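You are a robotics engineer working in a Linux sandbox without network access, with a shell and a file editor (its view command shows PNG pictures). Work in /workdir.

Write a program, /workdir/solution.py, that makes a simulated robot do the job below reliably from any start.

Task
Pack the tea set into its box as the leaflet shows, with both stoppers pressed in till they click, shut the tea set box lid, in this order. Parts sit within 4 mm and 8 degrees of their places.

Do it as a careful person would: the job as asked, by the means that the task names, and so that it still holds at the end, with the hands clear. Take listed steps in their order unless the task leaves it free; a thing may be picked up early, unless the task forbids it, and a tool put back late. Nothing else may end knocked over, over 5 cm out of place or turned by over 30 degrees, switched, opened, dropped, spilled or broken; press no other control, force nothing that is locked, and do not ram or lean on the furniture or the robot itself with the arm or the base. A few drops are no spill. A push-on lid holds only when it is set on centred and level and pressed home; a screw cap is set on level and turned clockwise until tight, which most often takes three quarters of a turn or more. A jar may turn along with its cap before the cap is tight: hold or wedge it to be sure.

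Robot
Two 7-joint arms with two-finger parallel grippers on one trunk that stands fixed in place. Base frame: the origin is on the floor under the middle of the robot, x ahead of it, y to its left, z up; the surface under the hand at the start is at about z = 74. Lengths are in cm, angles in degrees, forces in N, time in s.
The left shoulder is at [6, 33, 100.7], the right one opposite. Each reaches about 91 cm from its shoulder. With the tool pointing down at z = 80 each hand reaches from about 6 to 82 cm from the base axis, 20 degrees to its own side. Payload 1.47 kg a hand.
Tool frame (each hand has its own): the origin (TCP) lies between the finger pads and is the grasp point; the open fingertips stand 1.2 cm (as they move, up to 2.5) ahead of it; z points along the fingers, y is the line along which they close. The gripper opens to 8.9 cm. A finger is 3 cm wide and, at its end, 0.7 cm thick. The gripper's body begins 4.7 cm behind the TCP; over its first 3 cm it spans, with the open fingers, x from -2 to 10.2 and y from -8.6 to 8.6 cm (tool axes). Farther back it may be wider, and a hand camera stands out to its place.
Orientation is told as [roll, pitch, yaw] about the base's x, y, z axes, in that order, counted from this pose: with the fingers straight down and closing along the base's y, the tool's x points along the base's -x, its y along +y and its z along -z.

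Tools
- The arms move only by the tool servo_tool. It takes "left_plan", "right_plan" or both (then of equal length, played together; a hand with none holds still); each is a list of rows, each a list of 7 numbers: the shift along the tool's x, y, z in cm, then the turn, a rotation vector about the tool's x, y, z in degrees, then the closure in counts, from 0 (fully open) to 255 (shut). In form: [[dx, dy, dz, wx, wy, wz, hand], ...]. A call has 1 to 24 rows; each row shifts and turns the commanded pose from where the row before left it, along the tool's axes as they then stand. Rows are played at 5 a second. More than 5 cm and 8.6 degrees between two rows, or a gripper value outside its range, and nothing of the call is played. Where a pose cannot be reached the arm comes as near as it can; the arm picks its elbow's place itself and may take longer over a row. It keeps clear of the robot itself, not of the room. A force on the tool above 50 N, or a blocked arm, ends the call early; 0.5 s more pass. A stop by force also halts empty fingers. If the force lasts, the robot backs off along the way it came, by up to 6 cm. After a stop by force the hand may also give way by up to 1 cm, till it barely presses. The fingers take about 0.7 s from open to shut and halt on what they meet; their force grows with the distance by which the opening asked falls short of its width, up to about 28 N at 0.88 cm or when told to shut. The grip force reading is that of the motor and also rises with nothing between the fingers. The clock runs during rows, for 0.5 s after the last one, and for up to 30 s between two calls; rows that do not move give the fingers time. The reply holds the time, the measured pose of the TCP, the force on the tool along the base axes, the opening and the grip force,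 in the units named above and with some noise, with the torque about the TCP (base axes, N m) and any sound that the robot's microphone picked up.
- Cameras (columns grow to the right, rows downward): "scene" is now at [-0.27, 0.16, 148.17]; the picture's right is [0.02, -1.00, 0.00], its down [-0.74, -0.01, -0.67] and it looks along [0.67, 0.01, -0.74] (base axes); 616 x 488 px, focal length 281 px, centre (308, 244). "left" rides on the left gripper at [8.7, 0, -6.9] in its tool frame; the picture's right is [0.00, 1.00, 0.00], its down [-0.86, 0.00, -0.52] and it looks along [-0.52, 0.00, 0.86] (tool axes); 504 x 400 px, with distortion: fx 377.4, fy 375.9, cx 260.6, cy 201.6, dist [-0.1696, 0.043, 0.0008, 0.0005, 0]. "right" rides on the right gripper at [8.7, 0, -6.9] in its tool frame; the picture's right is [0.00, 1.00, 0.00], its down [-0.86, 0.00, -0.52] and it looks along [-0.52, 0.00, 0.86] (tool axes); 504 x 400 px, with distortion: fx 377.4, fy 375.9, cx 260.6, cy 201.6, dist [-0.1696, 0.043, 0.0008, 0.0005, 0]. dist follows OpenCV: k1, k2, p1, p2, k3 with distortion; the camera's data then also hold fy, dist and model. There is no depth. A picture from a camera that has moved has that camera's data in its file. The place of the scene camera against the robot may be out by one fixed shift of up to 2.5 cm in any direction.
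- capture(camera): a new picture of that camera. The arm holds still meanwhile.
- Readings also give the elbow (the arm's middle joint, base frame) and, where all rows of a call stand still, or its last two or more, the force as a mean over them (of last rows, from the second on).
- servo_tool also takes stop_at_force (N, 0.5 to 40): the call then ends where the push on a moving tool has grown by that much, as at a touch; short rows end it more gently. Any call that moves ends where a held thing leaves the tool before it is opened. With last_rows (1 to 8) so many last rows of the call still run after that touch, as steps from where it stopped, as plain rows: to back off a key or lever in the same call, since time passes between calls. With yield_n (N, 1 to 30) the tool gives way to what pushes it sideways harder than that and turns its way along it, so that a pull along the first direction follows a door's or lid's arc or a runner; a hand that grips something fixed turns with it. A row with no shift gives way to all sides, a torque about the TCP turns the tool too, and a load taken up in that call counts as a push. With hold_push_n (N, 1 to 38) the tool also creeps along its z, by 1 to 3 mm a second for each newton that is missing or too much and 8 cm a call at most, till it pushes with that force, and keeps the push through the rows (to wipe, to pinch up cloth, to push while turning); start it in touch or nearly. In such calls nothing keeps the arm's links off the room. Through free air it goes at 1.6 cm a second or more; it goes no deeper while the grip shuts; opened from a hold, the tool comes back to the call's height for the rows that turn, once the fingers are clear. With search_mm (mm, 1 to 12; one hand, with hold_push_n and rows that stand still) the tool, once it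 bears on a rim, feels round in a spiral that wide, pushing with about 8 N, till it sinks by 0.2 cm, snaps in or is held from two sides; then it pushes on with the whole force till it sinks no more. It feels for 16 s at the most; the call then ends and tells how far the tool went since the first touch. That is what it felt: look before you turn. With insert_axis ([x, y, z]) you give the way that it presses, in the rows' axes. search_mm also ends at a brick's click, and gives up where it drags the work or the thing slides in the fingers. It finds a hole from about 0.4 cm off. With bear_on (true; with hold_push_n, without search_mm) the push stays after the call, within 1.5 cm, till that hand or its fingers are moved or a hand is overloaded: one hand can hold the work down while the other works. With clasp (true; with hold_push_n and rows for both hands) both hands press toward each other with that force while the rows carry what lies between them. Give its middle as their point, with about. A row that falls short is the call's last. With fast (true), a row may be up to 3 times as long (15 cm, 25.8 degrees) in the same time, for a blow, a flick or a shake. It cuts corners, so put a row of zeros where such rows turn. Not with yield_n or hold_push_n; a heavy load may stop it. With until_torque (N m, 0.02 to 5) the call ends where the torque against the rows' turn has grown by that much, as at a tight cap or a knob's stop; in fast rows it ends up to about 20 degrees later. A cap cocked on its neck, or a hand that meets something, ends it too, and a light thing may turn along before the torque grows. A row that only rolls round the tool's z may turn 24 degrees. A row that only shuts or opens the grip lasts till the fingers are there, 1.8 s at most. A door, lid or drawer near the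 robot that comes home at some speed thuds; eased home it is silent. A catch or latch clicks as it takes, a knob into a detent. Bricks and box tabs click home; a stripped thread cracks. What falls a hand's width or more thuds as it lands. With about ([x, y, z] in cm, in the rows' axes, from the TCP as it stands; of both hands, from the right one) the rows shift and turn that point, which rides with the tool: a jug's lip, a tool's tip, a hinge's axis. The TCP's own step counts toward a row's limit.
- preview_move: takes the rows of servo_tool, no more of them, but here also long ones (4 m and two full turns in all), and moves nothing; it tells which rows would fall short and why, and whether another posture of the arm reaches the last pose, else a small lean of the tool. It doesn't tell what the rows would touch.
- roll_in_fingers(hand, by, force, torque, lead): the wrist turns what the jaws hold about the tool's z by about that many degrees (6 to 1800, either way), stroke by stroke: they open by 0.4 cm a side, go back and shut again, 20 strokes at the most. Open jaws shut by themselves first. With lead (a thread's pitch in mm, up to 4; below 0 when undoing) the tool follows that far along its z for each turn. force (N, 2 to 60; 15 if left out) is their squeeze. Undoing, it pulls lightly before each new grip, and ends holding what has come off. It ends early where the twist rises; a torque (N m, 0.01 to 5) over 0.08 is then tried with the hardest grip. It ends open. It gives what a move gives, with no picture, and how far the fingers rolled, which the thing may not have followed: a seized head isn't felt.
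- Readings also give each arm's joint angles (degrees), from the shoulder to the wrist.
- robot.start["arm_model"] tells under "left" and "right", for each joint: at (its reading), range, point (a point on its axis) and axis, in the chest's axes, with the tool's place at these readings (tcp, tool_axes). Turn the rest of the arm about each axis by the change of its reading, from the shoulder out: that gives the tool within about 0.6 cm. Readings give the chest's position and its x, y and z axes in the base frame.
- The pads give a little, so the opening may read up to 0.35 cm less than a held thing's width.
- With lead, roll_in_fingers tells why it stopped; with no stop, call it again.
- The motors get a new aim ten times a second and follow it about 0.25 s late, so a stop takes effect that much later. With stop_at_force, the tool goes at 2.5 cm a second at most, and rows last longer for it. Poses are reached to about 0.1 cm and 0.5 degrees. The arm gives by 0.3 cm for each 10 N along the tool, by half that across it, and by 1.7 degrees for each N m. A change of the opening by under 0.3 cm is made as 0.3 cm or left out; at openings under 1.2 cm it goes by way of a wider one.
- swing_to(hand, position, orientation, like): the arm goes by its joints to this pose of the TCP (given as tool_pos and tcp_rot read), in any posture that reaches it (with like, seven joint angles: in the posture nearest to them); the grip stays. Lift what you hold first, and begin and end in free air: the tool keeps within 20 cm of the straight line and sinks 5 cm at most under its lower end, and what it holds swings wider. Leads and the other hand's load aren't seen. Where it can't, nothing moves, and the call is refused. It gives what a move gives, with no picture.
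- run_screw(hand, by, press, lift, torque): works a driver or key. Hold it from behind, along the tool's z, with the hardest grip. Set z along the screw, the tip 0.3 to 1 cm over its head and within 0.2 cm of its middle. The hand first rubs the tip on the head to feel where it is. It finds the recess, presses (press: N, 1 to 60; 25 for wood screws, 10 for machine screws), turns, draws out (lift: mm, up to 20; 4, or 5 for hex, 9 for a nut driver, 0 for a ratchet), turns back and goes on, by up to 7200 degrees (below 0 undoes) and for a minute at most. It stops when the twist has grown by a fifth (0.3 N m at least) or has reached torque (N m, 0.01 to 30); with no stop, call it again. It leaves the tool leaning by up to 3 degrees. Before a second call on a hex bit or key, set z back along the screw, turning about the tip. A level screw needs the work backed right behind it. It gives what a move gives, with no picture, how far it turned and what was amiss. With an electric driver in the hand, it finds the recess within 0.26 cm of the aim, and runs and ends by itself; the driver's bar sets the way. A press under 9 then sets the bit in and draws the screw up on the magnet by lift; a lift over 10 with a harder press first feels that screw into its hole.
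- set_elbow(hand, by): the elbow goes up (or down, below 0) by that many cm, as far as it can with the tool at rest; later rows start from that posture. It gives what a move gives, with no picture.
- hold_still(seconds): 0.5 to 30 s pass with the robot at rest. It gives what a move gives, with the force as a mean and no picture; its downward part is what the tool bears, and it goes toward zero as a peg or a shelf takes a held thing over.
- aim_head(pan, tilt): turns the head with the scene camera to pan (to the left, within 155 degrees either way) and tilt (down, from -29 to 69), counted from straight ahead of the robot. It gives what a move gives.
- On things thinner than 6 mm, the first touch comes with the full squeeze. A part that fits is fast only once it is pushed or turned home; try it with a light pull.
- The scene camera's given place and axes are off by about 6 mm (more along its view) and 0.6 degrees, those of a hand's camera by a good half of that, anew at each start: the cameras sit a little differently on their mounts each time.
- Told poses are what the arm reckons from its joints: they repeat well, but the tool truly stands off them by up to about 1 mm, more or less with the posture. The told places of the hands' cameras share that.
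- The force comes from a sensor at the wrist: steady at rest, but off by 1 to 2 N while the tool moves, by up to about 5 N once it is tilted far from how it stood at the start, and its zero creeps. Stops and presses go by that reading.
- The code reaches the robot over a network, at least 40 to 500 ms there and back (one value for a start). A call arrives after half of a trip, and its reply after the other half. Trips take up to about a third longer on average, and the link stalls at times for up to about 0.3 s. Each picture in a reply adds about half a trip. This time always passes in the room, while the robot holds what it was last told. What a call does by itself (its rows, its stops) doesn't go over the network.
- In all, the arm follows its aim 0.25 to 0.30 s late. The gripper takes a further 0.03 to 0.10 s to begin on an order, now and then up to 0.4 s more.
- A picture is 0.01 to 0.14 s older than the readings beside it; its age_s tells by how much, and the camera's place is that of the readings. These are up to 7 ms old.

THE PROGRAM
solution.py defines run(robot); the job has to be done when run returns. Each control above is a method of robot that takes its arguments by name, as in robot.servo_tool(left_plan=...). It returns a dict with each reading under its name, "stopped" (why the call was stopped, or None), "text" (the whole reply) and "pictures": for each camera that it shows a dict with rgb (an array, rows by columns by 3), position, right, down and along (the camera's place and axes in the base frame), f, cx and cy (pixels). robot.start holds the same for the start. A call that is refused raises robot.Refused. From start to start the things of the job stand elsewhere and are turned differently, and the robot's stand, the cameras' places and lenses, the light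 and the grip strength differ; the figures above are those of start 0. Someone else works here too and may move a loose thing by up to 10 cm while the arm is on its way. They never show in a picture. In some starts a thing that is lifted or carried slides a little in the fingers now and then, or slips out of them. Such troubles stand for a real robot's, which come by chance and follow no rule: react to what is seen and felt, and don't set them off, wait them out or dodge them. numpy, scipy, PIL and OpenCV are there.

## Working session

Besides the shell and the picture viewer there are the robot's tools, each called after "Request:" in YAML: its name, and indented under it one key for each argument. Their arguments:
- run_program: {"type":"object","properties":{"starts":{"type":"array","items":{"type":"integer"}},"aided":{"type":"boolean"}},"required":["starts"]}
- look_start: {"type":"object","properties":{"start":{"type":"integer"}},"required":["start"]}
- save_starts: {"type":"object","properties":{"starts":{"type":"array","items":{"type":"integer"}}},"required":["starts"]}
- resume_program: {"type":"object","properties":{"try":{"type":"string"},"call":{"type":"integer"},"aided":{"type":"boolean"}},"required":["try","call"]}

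Start 0 reads:
clock: 0.0
left_tool_pos: [32.88, 21.27, 117.0]
left_tcp_rot: [0.0, 0.0, 0.0]
left_wrist_force: [0.0, 0.0, 0.0]
left_moment: [0.0, 0.0, 0.0]
left_opening: 8.88
left_grip_force: 0.1
left_joint angles: [68.9, -37.6, -26.2, 111.3, -16.0, 102.9, -136.1]
left_elbow: [3.09, 47.02, 126.8]
right_tool_pos: [37.43, -11.4, 118.69]
right_tcp_rot: [0.0, 0.0, 0.0]
right_wrist_force: [0.0, 0.0, 0.0]
right_moment: [0.0, 0.0, 0.0]
right_opening: 8.88
right_grip_force: 0.1
right_joint angles: [50.9, -14.7, -13.1, 95.2, -3.3, 99.1, -142.3]
right_elbow: [5.39, -35.7, 130.3]
chest position: [0.0, 0.0, 100.7]
chest axes: [[1.0, 0.0, 0.0], [0.0, 1.0, 0.0], [0.0, 0.0, 1.0]]
head pan, tilt: [0.9, 48.2]
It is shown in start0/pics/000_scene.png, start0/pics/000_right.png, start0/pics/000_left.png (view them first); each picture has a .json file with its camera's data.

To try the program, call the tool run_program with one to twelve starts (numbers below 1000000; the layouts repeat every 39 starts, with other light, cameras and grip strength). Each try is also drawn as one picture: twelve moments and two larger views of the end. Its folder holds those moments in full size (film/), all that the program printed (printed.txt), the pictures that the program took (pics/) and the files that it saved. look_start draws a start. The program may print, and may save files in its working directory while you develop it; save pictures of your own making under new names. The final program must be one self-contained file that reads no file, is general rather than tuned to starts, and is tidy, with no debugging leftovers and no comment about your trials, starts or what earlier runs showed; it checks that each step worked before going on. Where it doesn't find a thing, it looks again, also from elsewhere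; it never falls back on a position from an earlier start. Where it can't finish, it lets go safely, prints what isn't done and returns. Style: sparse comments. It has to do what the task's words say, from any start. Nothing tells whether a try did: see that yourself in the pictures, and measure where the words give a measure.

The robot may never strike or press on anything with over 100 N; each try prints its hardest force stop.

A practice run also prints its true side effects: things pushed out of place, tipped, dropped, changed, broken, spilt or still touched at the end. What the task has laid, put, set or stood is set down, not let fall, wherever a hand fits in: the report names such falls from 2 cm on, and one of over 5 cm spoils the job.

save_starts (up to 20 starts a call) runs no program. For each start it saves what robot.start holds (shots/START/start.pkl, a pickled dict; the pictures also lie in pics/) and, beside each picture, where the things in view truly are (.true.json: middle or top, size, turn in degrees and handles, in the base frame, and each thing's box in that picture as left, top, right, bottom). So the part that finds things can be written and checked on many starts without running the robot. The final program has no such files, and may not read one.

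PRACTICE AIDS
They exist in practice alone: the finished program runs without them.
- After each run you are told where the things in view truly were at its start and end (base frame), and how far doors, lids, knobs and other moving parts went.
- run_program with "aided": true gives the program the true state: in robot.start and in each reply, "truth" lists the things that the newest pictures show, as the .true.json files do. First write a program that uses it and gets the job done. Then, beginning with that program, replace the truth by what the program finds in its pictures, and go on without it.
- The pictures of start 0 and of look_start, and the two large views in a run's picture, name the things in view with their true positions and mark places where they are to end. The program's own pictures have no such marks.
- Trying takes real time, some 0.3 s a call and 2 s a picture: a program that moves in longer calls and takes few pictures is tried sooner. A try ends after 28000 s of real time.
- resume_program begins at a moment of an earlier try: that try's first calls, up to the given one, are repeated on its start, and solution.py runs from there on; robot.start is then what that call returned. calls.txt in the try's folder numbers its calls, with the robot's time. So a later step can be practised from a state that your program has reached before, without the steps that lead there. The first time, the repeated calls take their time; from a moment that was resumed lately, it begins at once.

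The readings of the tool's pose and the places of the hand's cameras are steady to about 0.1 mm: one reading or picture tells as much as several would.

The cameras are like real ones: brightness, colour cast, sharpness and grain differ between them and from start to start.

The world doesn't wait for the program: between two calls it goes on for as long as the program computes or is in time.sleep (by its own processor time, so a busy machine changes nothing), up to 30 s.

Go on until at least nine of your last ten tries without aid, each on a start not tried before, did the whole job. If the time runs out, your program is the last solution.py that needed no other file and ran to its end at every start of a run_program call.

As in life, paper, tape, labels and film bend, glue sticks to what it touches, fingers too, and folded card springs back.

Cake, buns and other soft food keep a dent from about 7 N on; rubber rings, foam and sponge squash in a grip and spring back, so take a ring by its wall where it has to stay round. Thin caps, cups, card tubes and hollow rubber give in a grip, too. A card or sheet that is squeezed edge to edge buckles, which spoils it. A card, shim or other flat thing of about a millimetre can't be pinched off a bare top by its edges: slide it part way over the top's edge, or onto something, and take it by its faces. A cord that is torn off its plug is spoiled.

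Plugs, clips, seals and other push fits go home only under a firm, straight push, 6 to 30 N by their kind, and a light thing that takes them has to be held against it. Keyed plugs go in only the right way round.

```bash
cd /workdir; ls -laR . | head -50; cat start0/pics/*.json; nproc; free -g; python3 -c "import cv2, numpy, scipy; print(cv2.__version__, numpy.__version__, scipy.__version__)"
```

```text
.:
total 16
drwxr-xr-x  4 agent agent 4096 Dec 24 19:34 .
drwxr-xr-x 22 root  root  4096 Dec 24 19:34 ..
drwxr-xr-x  2 agent agent 4096 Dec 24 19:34 pics
drwxr-xr-x  3 agent agent 4096 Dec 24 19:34 start0

./pics:
total 8
drwxr-xr-x 2 agent agent 4096 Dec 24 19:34 .
drwxr-xr-x 4 agent agent 4096 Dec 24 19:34 ..

./start0:
total 12
drwxr-xr-x 3 agent agent 4096 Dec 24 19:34 .
drwxr-xr-x 4 agent agent 4096 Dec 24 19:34 ..
drwxr-xr-x 2 agent agent 4096 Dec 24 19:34 pics

./start0/pics:
total 944
drwxr-xr-x 2 agent agent   4096 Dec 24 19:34 .
drwxr-xr-x 3 agent agent   4096 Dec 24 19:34 ..
-rw-r--r-- 1 agent agent    269 Jan  1  1970 000_left.json
-rw-r--r-- 1 agent agent 277415 Jan  1  1970 000_left.png
-rw-r--r-- 1 agent agent    270 Jan  1  1970 000_right.json
-rw-r--r-- 1 agent agent 276909 Jan  1  1970 000_right.png
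-rw-r--r-- 1 agent agent    195 Jan  1  1970 000_scene.json
-rw-r--r-- 1 agent agent 387213 Jan  1  1970 000_scene.png
{"position": [24.21, 21.14, 123.86], "right": [-0.0008, 1.0, 0.001], "down": [0.8562, 0.0001, 0.5167], "along": [0.5167, 0.0013, -0.8562], "f": 377.4, "cx": 260.6, "cy": 201.6, "fy": 375.9, "dist": [-0.1696, 0.043, 0.0008, 0.0005, 0], "model": "radial", "age_s": 0.018}{"position": [28.75, -11.4, 125.58], "right": [-0.0017, 1.0, 0.0008], "down": [0.8561, 0.0011, 0.5168], "along": [0.5168, 0.0015, -0.8561], "f": 377.4, "cx": 260.6, "cy": 201.6, "fy": 375.9, "dist": [-0.1696, 0.043, 0.0008, 0.0005, 0], "model": "radial", "age_s": 0.037}{"position": [-0.27, 0.16, 148.17], "right": [0.0163, -0.9999, 0.0], "down": [-0.7448, -0.0122, -0.6672], "along": [0.6671, 0.0109, -0.7449], "f": 281.3, "cx": 308.0, "cy": 244.0, "age_s": 0.025}2
               total        used        free      shared  buff/cache   available
Mem:               3           0           3           0           0           3
Swap:              0           0           0
4.12.0 2.3.5 1.16.1
```

View /workdir/start0/pics/000_scene.png

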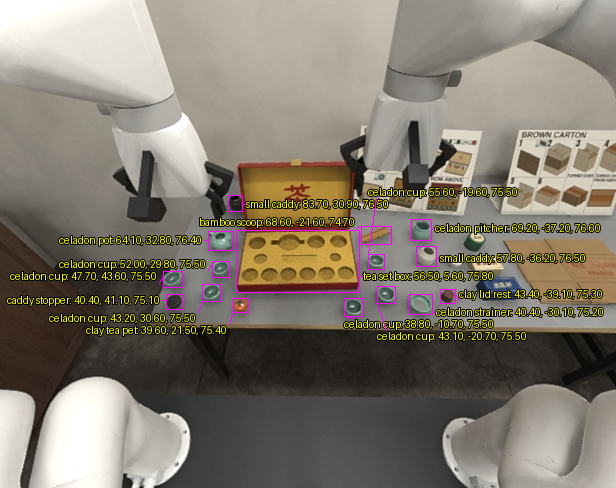

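View /workdir/start0/pics/000_right.png

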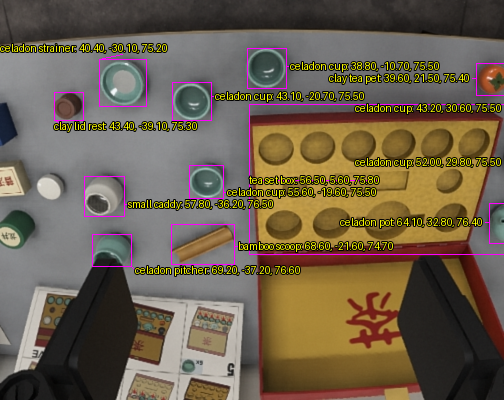

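View /workdir/start0/pics/000_left.png

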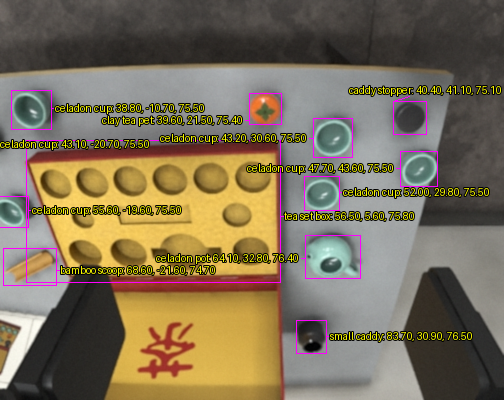

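Request:
save_starts:
  starts: [0,1,2,3,4,5,6,7,8,9,10,11,12,13,14,15,16,17,18,19]

```text
shots/0: start.pkl, pics/000_scene.true.json, pics/000_right.true.json, pics/000_left.true.json
shots/1: start.pkl, pics/000_scene.true.json, pics/000_right.true.json, pics/000_left.true.json
shots/2: start.pkl, pics/000_scene.true.json, pics/000_right.true.json, pics/000_left.true.json
shots/3: start.pkl, pics/000_scene.true.json, pics/000_right.true.json, pics/000_left.true.json
shots/4: start.pkl, pics/000_scene.true.json, pics/000_right.true.json, pics/000_left.true.json
shots/5: start.pkl, pics/000_scene.true.json, pics/000_right.true.json, pics/000_left.true.json
shots/6: start.pkl, pics/000_scene.true.json, pics/000_right.true.json, pics/000_left.true.json
shots/7: start.pkl, pics/000_scene.true.json, pics/000_right.true.json, pics/000_left.true.json
shots/8: start.pkl, pics/000_scene.true.json, pics/000_right.true.json, pics/000_left.true.json
shots/9: start.pkl, pics/000_scene.true.json, pics/000_right.true.json, pics/000_left.true.json
shots/10: start.pkl, pics/000_scene.true.json, pics/000_right.true.json, pics/000_left.true.json
shots/11: start.pkl, pics/000_scene.true.json, pics/000_right.true.json, pics/000_left.true.json
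shots/12: start.pkl, pics/000_scene.true.json, pics/000_right.true.json, pics/000_left.true.json
shots/13: start.pkl, pics/000_scene.true.json, pics/000_right.true.json, pics/000_left.true.json
shots/14: start.pkl, pics/000_scene.true.json, pics/000_right.true.json, pics/000_left.true.json
shots/15: start.pkl, pics/000_scene.true.json, pics/000_right.true.json, pics/000_left.true.json
shots/16: start.pkl, pics/000_scene.true.json, pics/000_right.true.json, pics/000_left.true.json
shots/17: start.pkl, pics/000_scene.true.json, pics/000_right.true.json, pics/000_left.true.json
shots/18: start.pkl, pics/000_scene.true.json, pics/000_right.true.json, pics/000_left.true.json
shots/19: start.pkl, pics/000_scene.true.json, pics/000_right.true.json, pics/000_left.true.json
```

Request:
look_start:
  start: 1

```text
clock: 0.0
left_tool_pos: [37.12, 12.42, 123.29]
left_tcp_rot: [0.0, -0.1, 0.0]
left_wrist_force: [0.0, 0.0, 0.0]
left_moment: [0.0, 0.0, 0.0]
left_opening: 8.88
left_grip_force: 0.1
left_joint angles: [52.5, -12.1, -15.1, 84.4, -3.4, 107.2, -143.2]
left_elbow: [6.28, 34.79, 130.4]
right_tool_pos: [37.2, -27.5, 113.49]
right_tcp_rot: [0.0, 0.0, 0.1]
right_wrist_force: [0.0, 0.0, 0.0]
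right_moment: [0.0, 0.0, 0.0]
right_opening: 8.88
right_grip_force: 0.2
right_joint angles: [75.1, -44.1, -38.1, 114.8, -26.0, 101.4, -139.7]
right_elbow: [4.7, -50.7, 124.61]
chest position: [-0.02, 0.01, 100.69]
chest axes: [[1.0, 0.0004, 0.0], [-0.0004, 1.0, 0.0], [0.0, 0.0, 1.0]]
head pan, tilt: [-8.3, 52.4]
pictures: runs/002_start1/pics/000_scene.png, runs/002_start1/pics/000_right.png, runs/002_start1/pics/000_left.png
```

View /workdir/runs/002_start1/pics/000_scene.png

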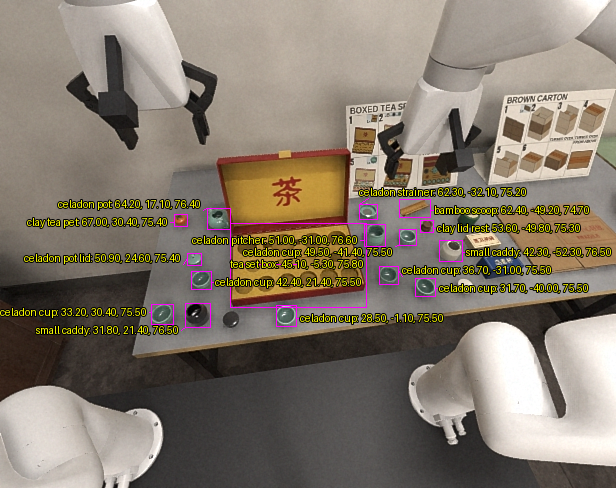

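```bash
cd /workdir; ls shots/0 shots/0/pics; cat shots/0/pics/000_scene.true.json; python3 -c "
import pickle
d=pickle.load(open('shots/0/start.pkl','rb'))
for k,v in d.items():
    if k=='pictures': print(k,{a:list(b) for a,b in v.items()})
    else: print(k,v)
"
```

```text
shots/0:
pics
start.pkl

shots/0/pics:
000_left.json
000_left.png
000_left.true.json
000_right.json
000_right.png
000_right.true.json
000_scene.json
000_scene.png
000_scene.true.json
{"time_s": 0.0, "things": [{"name": "tea set box", "centre": [56.5, 5.6, 75.8], "size": [36.4, 22.4, 3.7], "yaw": -88.0, "tilt": 0, "foot_top_z": [74.0, 77.7], "box": [236, 230, 359, 292]}, {"name": "celadon pot", "centre": [64.1, 32.8, 76.4], "size": [10.3, 7.2, 4.8], "yaw": -117.0, "tilt": 0, "foot_top_z": [74.0, 78.8], "handles": [[66.2, 36.9, 76.9]], "box": [208, 231, 233, 250]}, {"name": "celadon pitcher", "centre": [69.2, -37.2, 76.6], "size": [5.8, 5.8, 5.2], "yaw": 175.0, "tilt": 0, "foot_top_z": [74.0, 79.2], "box": [411, 219, 431, 240]}, {"name": "celadon strainer", "centre": [40.4, -30.1, 75.2], "size": [5.9, 5.9, 2.4], "yaw": 56.0, "tilt": 0, "foot_top_z": [74.0, 76.4], "box": [409, 294, 432, 314]}, {"name": "small caddy", "centre": [83.7, 30.9, 76.5], "size": [5.5, 5.5, 5.0], "yaw": 15.0, "tilt": 0, "foot_top_z": [74.0, 79.0], "box": [228, 195, 242, 211]}, {"name": "small caddy", "centre": [57.8, -36.2, 76.5], "size": [5.5, 5.5, 5.0], "yaw": 163.0, "tilt": 0, "foot_top_z": [74.0, 79.0], "box": [416, 246, 436, 266]}, {"name": "celadon cup", "centre": [47.7, 43.6, 75.5], "size": [5.1, 5.1, 2.9], "yaw": 175.0, "tilt": 0, "foot_top_z": [74.0, 76.9], "box": [163, 271, 182, 287]}, {"name": "celadon cup", "centre": [52.0, 29.8, 75.5], "size": [5.1, 5.1, 2.9], "yaw": -87.0, "tilt": 0, "foot_top_z": [74.0, 76.9],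 "box": [212, 261, 229, 277]}, {"name": "celadon cup", "centre": [43.2, 30.6, 75.5], "size": [5.1, 5.1, 2.9], "yaw": 148.0, "tilt": 0, "foot_top_z": [74.0, 76.9], "box": [202, 284, 220, 301]}, {"name": "celadon cup", "centre": [38.8, -10.7, 75.5], "size": [5.1, 5.1, 2.9], "yaw": 126.0, "tilt": 0, "foot_top_z": [74.0, 76.9], "box": [344, 298, 363, 316]}, {"name": "celadon cup", "centre": [55.6, -19.6, 75.5], "size": [5.1, 5.1, 2.9], "yaw": 71.0, "tilt": 0, "foot_top_z": [74.0, 76.9], "box": [368, 254, 384, 269]}, {"name": "celadon cup", "centre": [43.1, -20.7, 75.5], "size": [5.1, 5.1, 2.9], "yaw": -48.0, "tilt": 0, "foot_top_z": [74.0, 76.9], "box": [377, 286, 395, 303]}, {"name": "clay tea pet", "centre": [39.6, 21.5, 75.4], "size": [4.1, 4.1, 2.8], "yaw": 4.0, "tilt": 0, "foot_top_z": [74.0, 76.8], "box": [233, 298, 248, 312]}, {"name": "clay lid rest", "centre": [43.4, -39.1, 75.3], "size": [3.4, 3.4, 2.6], "yaw": -105.0, "tilt": 0, "foot_top_z": [74.0, 76.6], "box": [440, 289, 455, 303]}, {"name": "bamboo scoop", "centre": [68.6, -21.6, 74.7], "size": [11.0, 3.0, 1.5], "yaw": -62.0, "tilt": 0, "foot_top_z": [74.0, 75.5], "box": [361, 226, 391, 244]}, {"name": "caddy stopper", "centre": [40.4, 41.1, 75.1], "size": [4.1, 4.1, 2.2], "yaw": 120.0, "tilt": 0, "foot_top_z": [74.0, 76.2], "box": [166, 294, 182, 309]}]}stopped None
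text clock: 0.0
left_tool_pos: [32.88, 21.27, 117.0]
left_tcp_rot: [0.0, 0.0, 0.0]
left_wrist_force: [0.0, 0.0, 0.0]
left_moment: [0.0, 0.0, 0.0]
left_opening: 8.88
left_grip_force: 0.1
left_joint angles: [68.9, -37.6, -26.2, 111.3, -16.0, 102.9, -136.1]
left_elbow: [3.09, 47.02, 126.8]
right_tool_pos: [37.43, -11.4, 118.69]
right_tcp_rot: [0.0, 0.0, 0.0]
right_wrist_force: [0.0, 0.0, 0.0]
right_moment: [0.0, 0.0, 0.0]
right_opening: 8.88
right_grip_force: 0.1
right_joint angles: [50.9, -14.7, -13.1, 95.2, -3.3, 99.1, -142.3]
right_elbow: [5.39, -35.7, 130.3]
chest position: [0.0, 0.0, 100.7]
chest axes: [[1.0, 0.0, 0.0], [0.0, 1.0, 0.0], [0.0, 0.0, 1.0]]
head pan, tilt: [0.9, 48.2]
clock 0.0
left_tool_pos [32.88, 21.27, 117.0]
left_tcp_rot [0.0, 0.0, 0.0]
left_wrist_force [0.0, 0.0, 0.0]
left_moment [0.0, 0.0, 0.0]
left_opening 8.88
left_grip_force 0.1
left_joint angles [68.9, -37.6, -26.2, 111.3, -16.0, 102.9, -136.1]
left_elbow [3.09, 47.02, 126.8]
right_tool_pos [37.43, -11.4, 118.69]
right_tcp_rot [0.0, 0.0, 0.0]
right_wrist_force [0.0, 0.0, 0.0]
right_moment [0.0, 0.0, 0.0]
right_opening 8.88
right_grip_force 0.1
right_joint angles [50.9, -14.7, -13.1, 95.2, -3.3, 99.1, -142.3]
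right_elbow [5.39, -35.7, 130.3]
chest position [0.0, 0.0, 100.7]
chest axes [[1.0, 0.0, 0.0], [0.0, 1.0, 0.0], [0.0, 0.0, 1.0]]
head pan, tilt [0.9, 48.2]
pictures {'scene': ['position', 'right', 'down', 'along', 'f', 'cx', 'cy', 'age_s', 'rgb'], 'right': ['position', 'right', 'down', 'along', 'f', 'cx', 'cy', 'fy', 'dist', 'model', 'age_s', 'rgb'], 'left': ['position', 'right', 'down', 'along', 'f', 'cx', 'cy', 'fy', 'dist', 'model', 'age_s', 'rgb']}
arm_model {'left': {'at': [68.95, -37.56, -26.21, 111.26, -16.03, 102.87, -136.05], 'range': [[-175.0, 175.0], [-116.0, 118.0], [-175.0, 175.0], [-3.0, 181.0], [-175.0, 175.0], [-95.0, 178.0], [-175.0, 175.0]], 'point': [[6.0, 33.0, 0.0], [6.0, 33.0, 0.0], [-0.42, 49.67, 23.23], [3.09, 47.02, 26.1], [27.41, 26.52, 40.97], [27.41, 26.52, 40.97], [32.88, 21.25, 31.27]], 'axis': [[0.0, 0.0, -1.0], [0.9332, 0.3593, 0.0], [0.219, -0.5689, -0.7927], [0.7115, 0.6491, -0.2692], [-0.7017, 0.677, -0.2223], [0.6943, 0.7197, 0.0], [0.0004, -0.0004, 1.0]], 'slides': [False, False, False, False, False, False, False], 'tcp': [32.88, 21.25, 16.29], 'tool_axes': [[-1.0, 0.0004, 0.0004], [0.0004, 1.0, 0.0004], [-0.0004, 0.0004, -1.0]]}, 'right': {'at': [50.93, -14.66, -13.09, 95.2, -3.32, 99.08, -142.3], 'range': [[-175.0, 175.0], [-116.0, 118.0], [-175.0, 175.0], [-3.0, 181.0], [-175.0, 175.0], [-95.0, 178.0], [-175.0, 175.0]], 'point': [[6.0, -33.0, 0.0], [6.0, -33.0, 0.0], [1.33, -38.76, 28.35], [5.37, -35.67, 29.64], [31.43, -16.07, 42.68], [31.43, -16.07, 42.68], [37.44, -11.42, 32.98]], 'axis': [[0.0, 0.0, 1.0], [-0.7764, 0.6303, 0.0], [-0.1595, -0.1965, 0.9674], [-0.6182, 0.784, 0.0573], [0.781, 0.6043, 0.1578], [-0.612, 0.7909, 0.0], [-0.0001, 0.0, -1.0]], 'slides': [False, False, False, False, False, False, False], 'tcp': [37.43, -11.42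, 18.0], 'tool_axes': [[-1.0, -0.0005, 0.0001], [-0.0005, 1.0, 0.0], [-0.0001, 0.0, -1.0]]}}
```

Request:
save_starts:
  starts: [20,21,22,23,24,25,26,27,28,29,30,31,32,33,34,35,36,37,38]

```text
shots/20: start.pkl, pics/000_scene.true.json, pics/000_right.true.json, pics/000_left.true.json
shots/21: start.pkl, pics/000_scene.true.json, pics/000_right.true.json, pics/000_left.true.json
shots/22: start.pkl, pics/000_scene.true.json, pics/000_right.true.json, pics/000_left.true.json
shots/23: start.pkl, pics/000_scene.true.json, pics/000_right.true.json, pics/000_left.true.json
shots/24: start.pkl, pics/000_scene.true.json, pics/000_right.true.json, pics/000_left.true.json
shots/25: start.pkl, pics/000_scene.true.json, pics/000_right.true.json, pics/000_left.true.json
shots/26: start.pkl, pics/000_scene.true.json, pics/000_right.true.json, pics/000_left.true.json
shots/27: start.pkl, pics/000_scene.true.json, pics/000_right.true.json, pics/000_left.true.json
shots/28: start.pkl, pics/000_scene.true.json, pics/000_right.true.json, pics/000_left.true.json
shots/29: start.pkl, pics/000_scene.true.json, pics/000_right.true.json, pics/000_left.true.json
shots/30: start.pkl, pics/000_scene.true.json, pics/000_right.true.json, pics/000_left.true.json
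shots/31: start.pkl, pics/000_scene.true.json, pics/000_right.true.json, pics/000_left.true.json
shots/32: start.pkl, pics/000_scene.true.json, pics/000_right.true.json, pics/000_left.true.json
shots/33: start.pkl, pics/000_scene.true.json, pics/000_right.true.json, pics/000_left.true.json
shots/34: start.pkl, pics/000_scene.true.json, pics/000_right.true.json, pics/000_left.true.json
shots/35: start.pkl, pics/000_scene.true.json, pics/000_right.true.json, pics/000_left.true.json
shots/36: start.pkl, pics/000_scene.true.json, pics/000_right.true.json, pics/000_left.true.json
shots/37: start.pkl, pics/000_scene.true.json, pics/000_right.true.json, pics/000_left.true.json
shots/38: start.pkl, pics/000_scene.true.json, pics/000_right.true.json, pics/000_left.true.json
```

```bash
cd /workdir; mkdir -p dev; cat > dev/mont.py <<'E'
import pickle,cv2,numpy as np,json
for part in range(4):
    ims=[]
    for s in range(part*10,min(39,part*10+10)):
        d=pickle.load(open(f'shots/{s}/start.pkl','rb'))
        im=d['pictures']['scene']['rgb'][60:400,:,::-1].copy()
        cv2.putText(im,str(s),(5,25),0,0.8,(0,0,255),2)
        ims.append(im)
    while len(ims)<12: ims.append(np.zeros_like(ims[0]))
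    cv2.imwrite(f'dev/m{part}.png',np.vstack([np.hstack(ims[i:i+3]) for i in range(0,12,3)]))
for s in range(39):
    th={}
    for c in ('scene','left','right'):
        for t in json.load(open(f'shots/{s}/pics/000_{c}.true.json'))['things']:
            th[(t['name'],tuple(t['centre']))]=t
    print('---',s,len(th))
    print('; '.join(f"{t['name'].replace('celadon ','')} {t['centre'][:2]}"+(f" {t['size']} yaw {t['yaw']} z{t['foot_top_z']}" if 'box' in t['name'] else '') for t in th.values()))
E
python3 dev/mont.py
```

```text
--- 0 16
tea set box [56.5, 5.6] [36.4, 22.4, 3.7] yaw -88.0 z[74.0, 77.7]; pot [64.1, 32.8]; pitcher [69.2, -37.2]; strainer [40.4, -30.1]; small caddy [83.7, 30.9]; small caddy [57.8, -36.2]; cup [47.7, 43.6]; cup [52.0, 29.8]; cup [43.2, 30.6]; cup [38.8, -10.7]; cup [55.6, -19.6]; cup [43.1, -20.7]; clay tea pet [39.6, 21.5]; clay lid rest [43.4, -39.1]; bamboo scoop [68.6, -21.6]; caddy stopper [40.4, 41.1]
--- 1 16
tea set box [45.1, -5.3] [36.4, 22.4, 3.7] yaw -90.0 z[74.0, 77.7]; pot [64.2, 17.1]; pot lid [50.9, 24.6]; pitcher [51.0, -31.0]; strainer [62.3, -32.1]; small caddy [31.8, 21.4]; small caddy [42.3, -52.3]; cup [28.5, -1.1]; cup [42.4, 21.4]; cup [33.2, 30.4]; cup [49.5, -41.4]; cup [36.7, -31.0]; cup [31.7, -40.0]; clay tea pet [67.0, 30.4]; clay lid rest [53.6, -49.8]; bamboo scoop [62.4, -49.2]
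--- 2 16
tea set box [46.8, -1.5] [36.4, 22.4, 3.7] yaw -91.0 z[74.0, 77.7]; pot [65.6, 35.8]; pot lid [45.3, 22.4]; pitcher [50.4, -27.3]; strainer [54.6, -38.3]; small caddy [47.2, 30.1]; small caddy [39.3, -27.6]; cup [64.5, 23.0]; cup [34.2, 27.4]; cup [29.5, 11.0]; cup [29.7, -14.4]; cup [40.1, -47.5]; cup [44.5, -38.2]; clay tea pet [31.6, 35.9]; clay lid rest [33.3, -39.2]; bamboo scoop [62.5, -32.8]
--- 3 16
tea set box [70.0, 4.5] [36.4, 22.4, 3.7] yaw -94.0 z[74.0, 77.7]; pot [86.0, 35.2]; pot lid [68.9, 29.1]; pitcher [72.2, -20.6]; strainer [78.0, -40.3]; small caddy [74.1, 38.5]; small caddy [51.4, -30.0]; cup [51.5, 43.2]; cup [75.5, 30.0]; cup [48.0, 27.4]; cup [55.6, -20.2]; cup [73.2, -29.4]; cup [61.8, -34.0]; clay tea pet [64.6, 42.2]; clay lid rest [52.8, -40.8]; bamboo scoop [81.9, -28.5]
--- 4 16
tea set box [66.1, -5.8] [36.4, 22.4, 3.7] yaw -91.0 z[74.0, 77.7]; pot [86.5, 33.0]; pot lid [78.0, 18.8]; pitcher [70.7, -31.9]; strainer [71.8, -51.6]; small caddy [61.6, 36.6]; small caddy [68.7, -41.6]; cup [50.6, 20.1]; cup [61.9, 28.9]; cup [50.3, 29.5]; cup [49.2, -3.6]; cup [58.0, -30.0]; cup [49.4, -49.2]; clay tea pet [77.4, 30.3]; clay lid rest [61.3, -51.6]; bamboo scoop [81.5, -42.0]
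--- 5 16
tea set box [63.7, 9.3] [36.4, 22.4, 3.7] yaw -91.0 z[74.0, 77.7]; pot [79.8, 41.4]; pot lid [43.9, 35.8]; pitcher [67.2, -13.9]; strainer [74.9, -33.6]; small caddy [65.9, 44.6]; small caddy [64.2, -24.4]; cup [52.2, 32.3]; cup [54.4, 44.6]; cup [68.7, 35.9]; cup [58.9, -14.1]; cup [42.0, -28.4]; cup [50.5, -21.4]; clay tea pet [46.4, 44.2]; clay lid rest [59.2, -37.1]; bamboo scoop [76.3, -16.6]
--- 6 16
tea set box [55.0, -1.0] [36.4, 22.4, 3.7] yaw -90.0 z[74.0, 77.7]; pot [80.2, 22.2]; pot lid [60.6, 22.7]; pitcher [60.0, -25.4]; strainer [47.4, -40.9]; small caddy [49.4, 26.7]; small caddy [65.3, -44.4]; cup [38.4, 12.0]; cup [38.5, 24.0]; cup [47.7, 37.7]; cup [48.8, -24.9]; cup [47.7, -32.6]; cup [36.9, -26.2]; clay tea pet [68.6, 23.3]; clay lid rest [64.3, -36.0]; bamboo scoop [71.2, -28.1]
--- 7 16
tea set box [59.7, 6.1] [36.4, 22.4, 3.7] yaw 91.0 z[74.0, 77.7]; pot [69.4, 42.2]; pot lid [75.6, 30.9]; pitcher [35.6, -24.4]; strainer [59.1, -37.9]; small caddy [49.3, 34.6]; small caddy [43.4, -15.3]; cup [40.4, 6.0]; cup [58.5, 33.1]; cup [41.2, 25.4]; cup [52.4, -27.2]; cup [39.9, -35.3]; cup [33.9, -6.1]; clay tea pet [45.5, 43.6]; clay lid rest [33.0, -37.9]; bamboo scoop [66.3, -18.4]
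--- 8 16
tea set box [61.1, -1.0] [36.4, 22.4, 3.7] yaw 6.0 z[74.0, 77.7]; pot [56.9, 33.2]; pitcher [63.9, -21.7]; strainer [34.8, -33.1]; small caddy [47.4, 31.4]; small caddy [32.4, -21.9]; cup [41.0, 19.6]; cup [37.5, 33.1]; cup [30.0, 16.5]; cup [43.8, -23.3]; cup [44.8, -34.2]; cup [35.6, -13.0]; clay tea pet [30.6, 31.1]; clay lid rest [55.3, -32.8]; bamboo scoop [62.9, -43.2]; caddy stopper [50.4, 22.7]
--- 9 16
tea set box [57.5, 14.1] [36.4, 22.4, 3.7] yaw -84.0 z[74.0, 77.7]; pot [69.9, 49.6]; pot lid [48.7, 38.5]; pitcher [62.3, -10.3]; strainer [55.5, -34.0]; small caddy [39.0, 30.7]; small caddy [58.3, -18.5]; cup [40.2, 41.1]; cup [39.7, 21.0]; cup [79.5, 34.6]; cup [38.3, -6.0]; cup [53.7, -10.7]; cup [40.1, 7.9]; clay tea pet [56.2, 43.4]; clay lid rest [48.6, -18.4]; bamboo scoop [70.3, -24.4]
--- 10 16
tea set box [51.8, 8.2] [36.4, 22.4, 3.7] yaw -91.0 z[74.0, 77.7]; pot [66.0, 42.2]; pot lid [55.6, 35.1]; pitcher [64.2, -16.9]; strainer [61.0, -30.3]; small caddy [81.2, 39.2]; small caddy [58.6, -40.0]; cup [48.6, 33.2]; cup [57.6, 46.4]; cup [40.0, 35.2]; cup [50.1, -17.3]; cup [42.0, -26.9]; cup [40.9, -18.7]; clay lid rest [52.5, -32.7]; bamboo scoop [74.2, -15.0]; caddy stopper [66.1, 31.2]
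--- 11 16
tea set box [65.5, 3.0] [36.4, 22.4, 3.7] yaw -95.0 z[74.0, 77.7]; pot [70.2, 39.4]; pot lid [46.1, 8.2]; pitcher [70.8, -25.9]; strainer [74.6, -38.1]; small caddy [44.7, 38.4]; small caddy [53.3, -24.1]; cup [52.2, 27.3]; cup [58.7, 40.2]; cup [43.6, 28.8]; cup [43.3, -22.8]; cup [53.8, -31.3]; cup [45.5, -5.3]; clay tea pet [71.6, 28.7]; clay lid rest [53.4, -39.4]; bamboo scoop [77.6, -23.9]
--- 12 16
tea set box [54.8, -5.7] [36.4, 22.4, 3.7] yaw -91.0 z[74.0, 77.7]; pot [67.3, 28.3]; pitcher [70.6, -48.8]; strainer [63.3, -38.9]; small caddy [49.7, -38.8]; cup [53.6, 22.9]; cup [37.9, -4.5]; cup [40.4, 22.3]; cup [51.3, -53.7]; cup [39.6, -47.7]; cup [50.4, -30.1]; clay tea pet [39.3, 11.2]; clay lid rest [40.7, -36.2]; bamboo scoop [73.0, -35.5]; caddy stopper [40.5, 33.7]; caddy stopper [62.1, -49.9]
--- 13 16
tea set box [58.4, -3.2] [36.4, 22.4, 3.7] yaw -88.0 z[74.0, 77.7]; pot [62.8, 26.0]; pot lid [73.1, 35.6]; pitcher [55.1, -37.3]; strainer [61.1, -49.7]; small caddy [75.3, 26.0]; small caddy [70.2, -49.7]; cup [40.9, 9.7]; cup [47.3, 33.0]; cup [43.4, 22.3]; cup [42.7, -31.0]; cup [41.6, -22.4]; cup [43.1, -42.6]; clay tea pet [52.7, 19.7]; clay lid rest [54.1, -27.3]; bamboo scoop [69.0, -37.5]
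--- 14 16
tea set box [60.0, 14.0] [36.4, 22.4, 3.7] yaw -90.0 z[74.0, 77.7]; pot [81.3, 32.4]; pot lid [64.6, 38.9]; pitcher [58.3, -30.5]; strainer [79.5, -26.0]; small caddy [73.4, 49.0]; small caddy [47.0, -27.7]; cup [47.6, 39.6]; cup [54.5, 49.8]; cup [44.1, 23.9]; cup [44.3, -4.2]; cup [56.1, -20.0]; cup [43.2, 7.4]; clay tea pet [56.3, 39.5]; clay lid rest [62.3, -9.6]; bamboo scoop [80.0, -9.2]
--- 15 16
tea set box [71.9, 11.3] [36.4, 22.4, 3.7] yaw 1.0 z[74.0, 77.7]; pot [60.8, 35.7]; pot lid [46.4, 14.5]; pitcher [41.0, -35.7]; strainer [62.1, -34.7]; small caddy [44.4, 37.3]; small caddy [59.8, -45.4]; cup [36.7, 8.9]; cup [35.7, 40.5]; cup [34.6, 32.7]; cup [49.6, -6.3]; cup [45.4, -24.7]; cup [36.9, -25.1]; clay lid rest [34.3, -17.2]; bamboo scoop [68.7, -11.2]; caddy stopper [42.9, 21.4]
--- 16 16
tea set box [50.0, -1.0] [36.4, 22.4, 3.7] yaw -90.0 z[74.0, 77.7]; pot [68.7, 24.3]; pot lid [57.2, 22.7]; pitcher [70.6, -20.2]; strainer [55.4, -25.1]; small caddy [50.0, 36.4]; small caddy [47.8, -41.9]; cup [43.7, 24.1]; cup [31.8, 13.1]; cup [34.8, 22.7]; cup [39.5, -37.2]; cup [38.4, -27.1]; cup [52.1, -33.4]; clay tea pet [33.8, 34.5]; clay lid rest [34.3, -13.0]; bamboo scoop [65.1, -33.5]
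--- 17 16
tea set box [59.1, 8.8] [36.4, 22.4, 3.7] yaw -86.0 z[74.0, 77.7]; pot [59.6, 36.7]; pot lid [70.1, 34.2]; pitcher [51.8, -18.7]; strainer [57.0, -31.3]; small caddy [57.2, 46.8]; small caddy [41.6, -10.3]; cup [44.1, 35.1]; cup [36.1, 31.7]; cup [39.7, 4.3]; cup [39.5, -20.6]; cup [65.5, -37.4]; cup [45.3, -35.5]; clay tea pet [39.8, 45.3]; clay lid rest [33.8, -9.7]; bamboo scoop [64.8, -22.5]
--- 18 16
tea set box [69.5, 8.0] [36.4, 22.4, 3.7] yaw -88.0 z[74.0, 77.7]; pot [72.0, 32.9]; pot lid [59.4, 31.7]; pitcher [49.0, -12.6]; strainer [28.5, -30.8]; small caddy [29.9, 41.0]; small caddy [37.8, -32.1]; cup [48.7, 33.1]; cup [35.9, 27.6]; cup [45.9, 23.0]; cup [41.4, -23.5]; cup [36.3, -1.7]; cup [36.8, -11.6]; clay tea pet [35.9, 14.9]; clay lid rest [52.1, -24.6]; bamboo scoop [56.6, -37.3]
--- 19 16
tea set box [58.6, 5.0] [36.4, 22.4, 3.7] yaw 175.0 z[74.0, 77.7]; pot [68.5, 27.2]; pot lid [35.1, 17.6]; strainer [70.1, -27.4]; small caddy [50.5, 37.5]; small caddy [45.7, -37.8]; cup [42.8, 25.4]; cup [36.4, 34.7]; cup [57.1, 27.4]; cup [43.2, -20.7]; cup [35.4, -17.1]; clay tea pet [46.6, 44.7]; clay lid rest [42.8, -11.7]; bamboo scoop [58.2, -37.6]; caddy stopper [39.9, 45.1]; caddy stopper [35.5, -32.8]
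--- 20 16
tea set box [56.2, 6.4] [36.4, 22.4, 3.7] yaw -175.0 z[74.0, 77.7]; pot [82.6, 29.7]; pot lid [73.2, 27.4]; pitcher [56.4, -18.8]; strainer [66.5, -25.9]; small caddy [50.5, 45.6]; small caddy [40.8, -36.8]; cup [49.1, 28.3]; cup [60.4, 27.1]; cup [38.8, 29.4]; cup [57.2, -34.1]; cup [45.0, -29.0]; cup [43.0, -19.7]; clay tea pet [42.5, 38.6]; clay lid rest [67.3, -40.4]; bamboo scoop [75.1, -22.4]
--- 21 16
tea set box [46.8, 7.6] [36.4, 22.4, 3.7] yaw -88.0 z[74.0, 77.7]; pot [68.0, 38.8]; pot lid [49.0, 34.3]; pitcher [64.1, -17.7]; strainer [60.5, -27.2]; small caddy [25.7, 24.1]; small caddy [58.0, -39.8]; cup [56.4, 32.6]; cup [28.5, -4.0]; cup [44.2, -31.4]; cup [30.3, -39.2]; cup [51.3, -19.8]; clay tea pet [32.9, 32.9]; clay lid rest [42.8, -21.9]; bamboo scoop [44.7, -40.1]; caddy stopper [42.8, 43.2]
--- 22 16
tea set box [45.8, -6.7] [36.4, 22.4, 3.7] yaw -89.0 z[74.0, 77.7]; pot [55.9, 29.2]; pot lid [64.0, 11.6]; pitcher [57.7, -30.6]; strainer [59.4, -53.0]; small caddy [47.0, 29.7]; small caddy [41.3, -42.7]; cup [33.2, 16.9]; cup [73.1, 14.8]; cup [42.9, 16.2]; cup [29.1, -16.2]; cup [50.5, -48.7]; cup [36.7, -50.9]; clay tea pet [32.5, 30.8]; clay lid rest [44.2, -32.3]; bamboo scoop [65.8, -35.1]
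--- 23 16
tea set box [45.4, 9.2] [36.4, 22.4, 3.7] yaw -89.0 z[74.0, 77.7]; pot [65.2, 44.0]; pot lid [41.8, 44.2]; strainer [39.0, -38.5]; small caddy [51.3, 41.1]; small caddy [65.0, -10.1]; cup [40.7, 35.4]; cup [28.8, 30.3]; cup [29.6, -2.2]; cup [41.8, -17.7]; cup [51.5, -35.2]; clay tea pet [32.8, 47.9]; clay lid rest [40.9, -26.7]; bamboo scoop [56.1, -27.6]; caddy stopper [28.1, 20.0]; caddy stopper [53.7, -17.7]
--- 24 16
tea set box [62.7, 1.0] [36.4, 22.4, 3.7] yaw -85.0 z[74.0, 77.7]; pot [61.3, 31.9]; pot lid [41.8, 6.2]; pitcher [27.0, -11.7]; strainer [59.3, -27.3]; small caddy [48.5, 33.5]; small caddy [35.7, -30.8]; cup [37.4, 25.1]; cup [26.6, 25.4]; cup [26.1, 34.2]; cup [37.7, -19.0]; cup [25.3, -33.3]; cup [33.4, 1.1]; clay tea pet [43.3, 13.6]; clay lid rest [24.5, -1.6]; bamboo scoop [55.8, -44.8]
--- 25 16
tea set box [60.0, 4.0] [36.4, 22.4, 3.7] yaw -90.0 z[74.0, 77.7]; pot [86.0, 34.2]; pot lid [52.8, 41.2]; pitcher [50.2, -23.4]; strainer [62.7, -25.0]; small caddy [42.8, 14.6]; small caddy [47.0, -41.6]; cup [56.7, 27.8]; cup [72.6, 37.7]; cup [43.1, 38.6]; cup [80.8, -17.7]; cup [73.3, -40.0]; cup [64.5, -34.5]; clay tea pet [59.2, 40.0]; clay lid rest [57.8, -36.9]; bamboo scoop [88.2, -11.7]
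--- 26 16
tea set box [72.0, -0.9] [36.4, 22.4, 3.7] yaw -91.0 z[74.0, 77.7]; pot [72.7, 32.5]; pot lid [51.9, 8.4]; pitcher [60.0, -42.7]; strainer [41.3, -28.8]; small caddy [61.5, 31.2]; small caddy [61.2, -33.9]; cup [55.7, 22.3]; cup [47.4, 29.3]; cup [46.0, 20.5]; cup [46.3, -37.9]; cup [44.8, 4.0]; cup [55.6, -23.3]; clay tea pet [52.1, 39.6]; clay lid rest [73.3, -44.8]; bamboo scoop [74.7, -32.2]
--- 27 16Traceback (most recent call last):
  File "/workdir/dev/mont.py", line 17, in <module>
    print('; '.join(f"{t['name'].replace('celadon ','')} {t['centre'][:2]}"+(f" {t['size']} yaw {t['yaw']} z{t['foot_top_z']}" if 'box' in t['name'] else '') for t in th.values()))
          ~~~~~~~~~^^^^^^^^^^^^^^^^^^^^^^^^^^^^^^^^^^^^^^^^^^^^^^^^^^^^^^^^^^^^^^^^^^^^^^^^^^^^^^^^^^^^^^^^^^^^^^^^^^^^^^^^^^^^^^^^^^^^^^^^^^^^^^^^^^^^^^^^^^^^^^^^^^^^^^^^^^^^^^^^
  File "/workdir/dev/mont.py", line 17, in <genexpr>
    print('; '.join(f"{t['name'].replace('celadon ','')} {t['centre'][:2]}"+(f" {t['size']} yaw {t['yaw']} z{t['foot_top_z']}" if 'box' in t['name'] else '') for t in th.values()))
                                                                                 ~^^^^^^^^
KeyError: 'size'
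```

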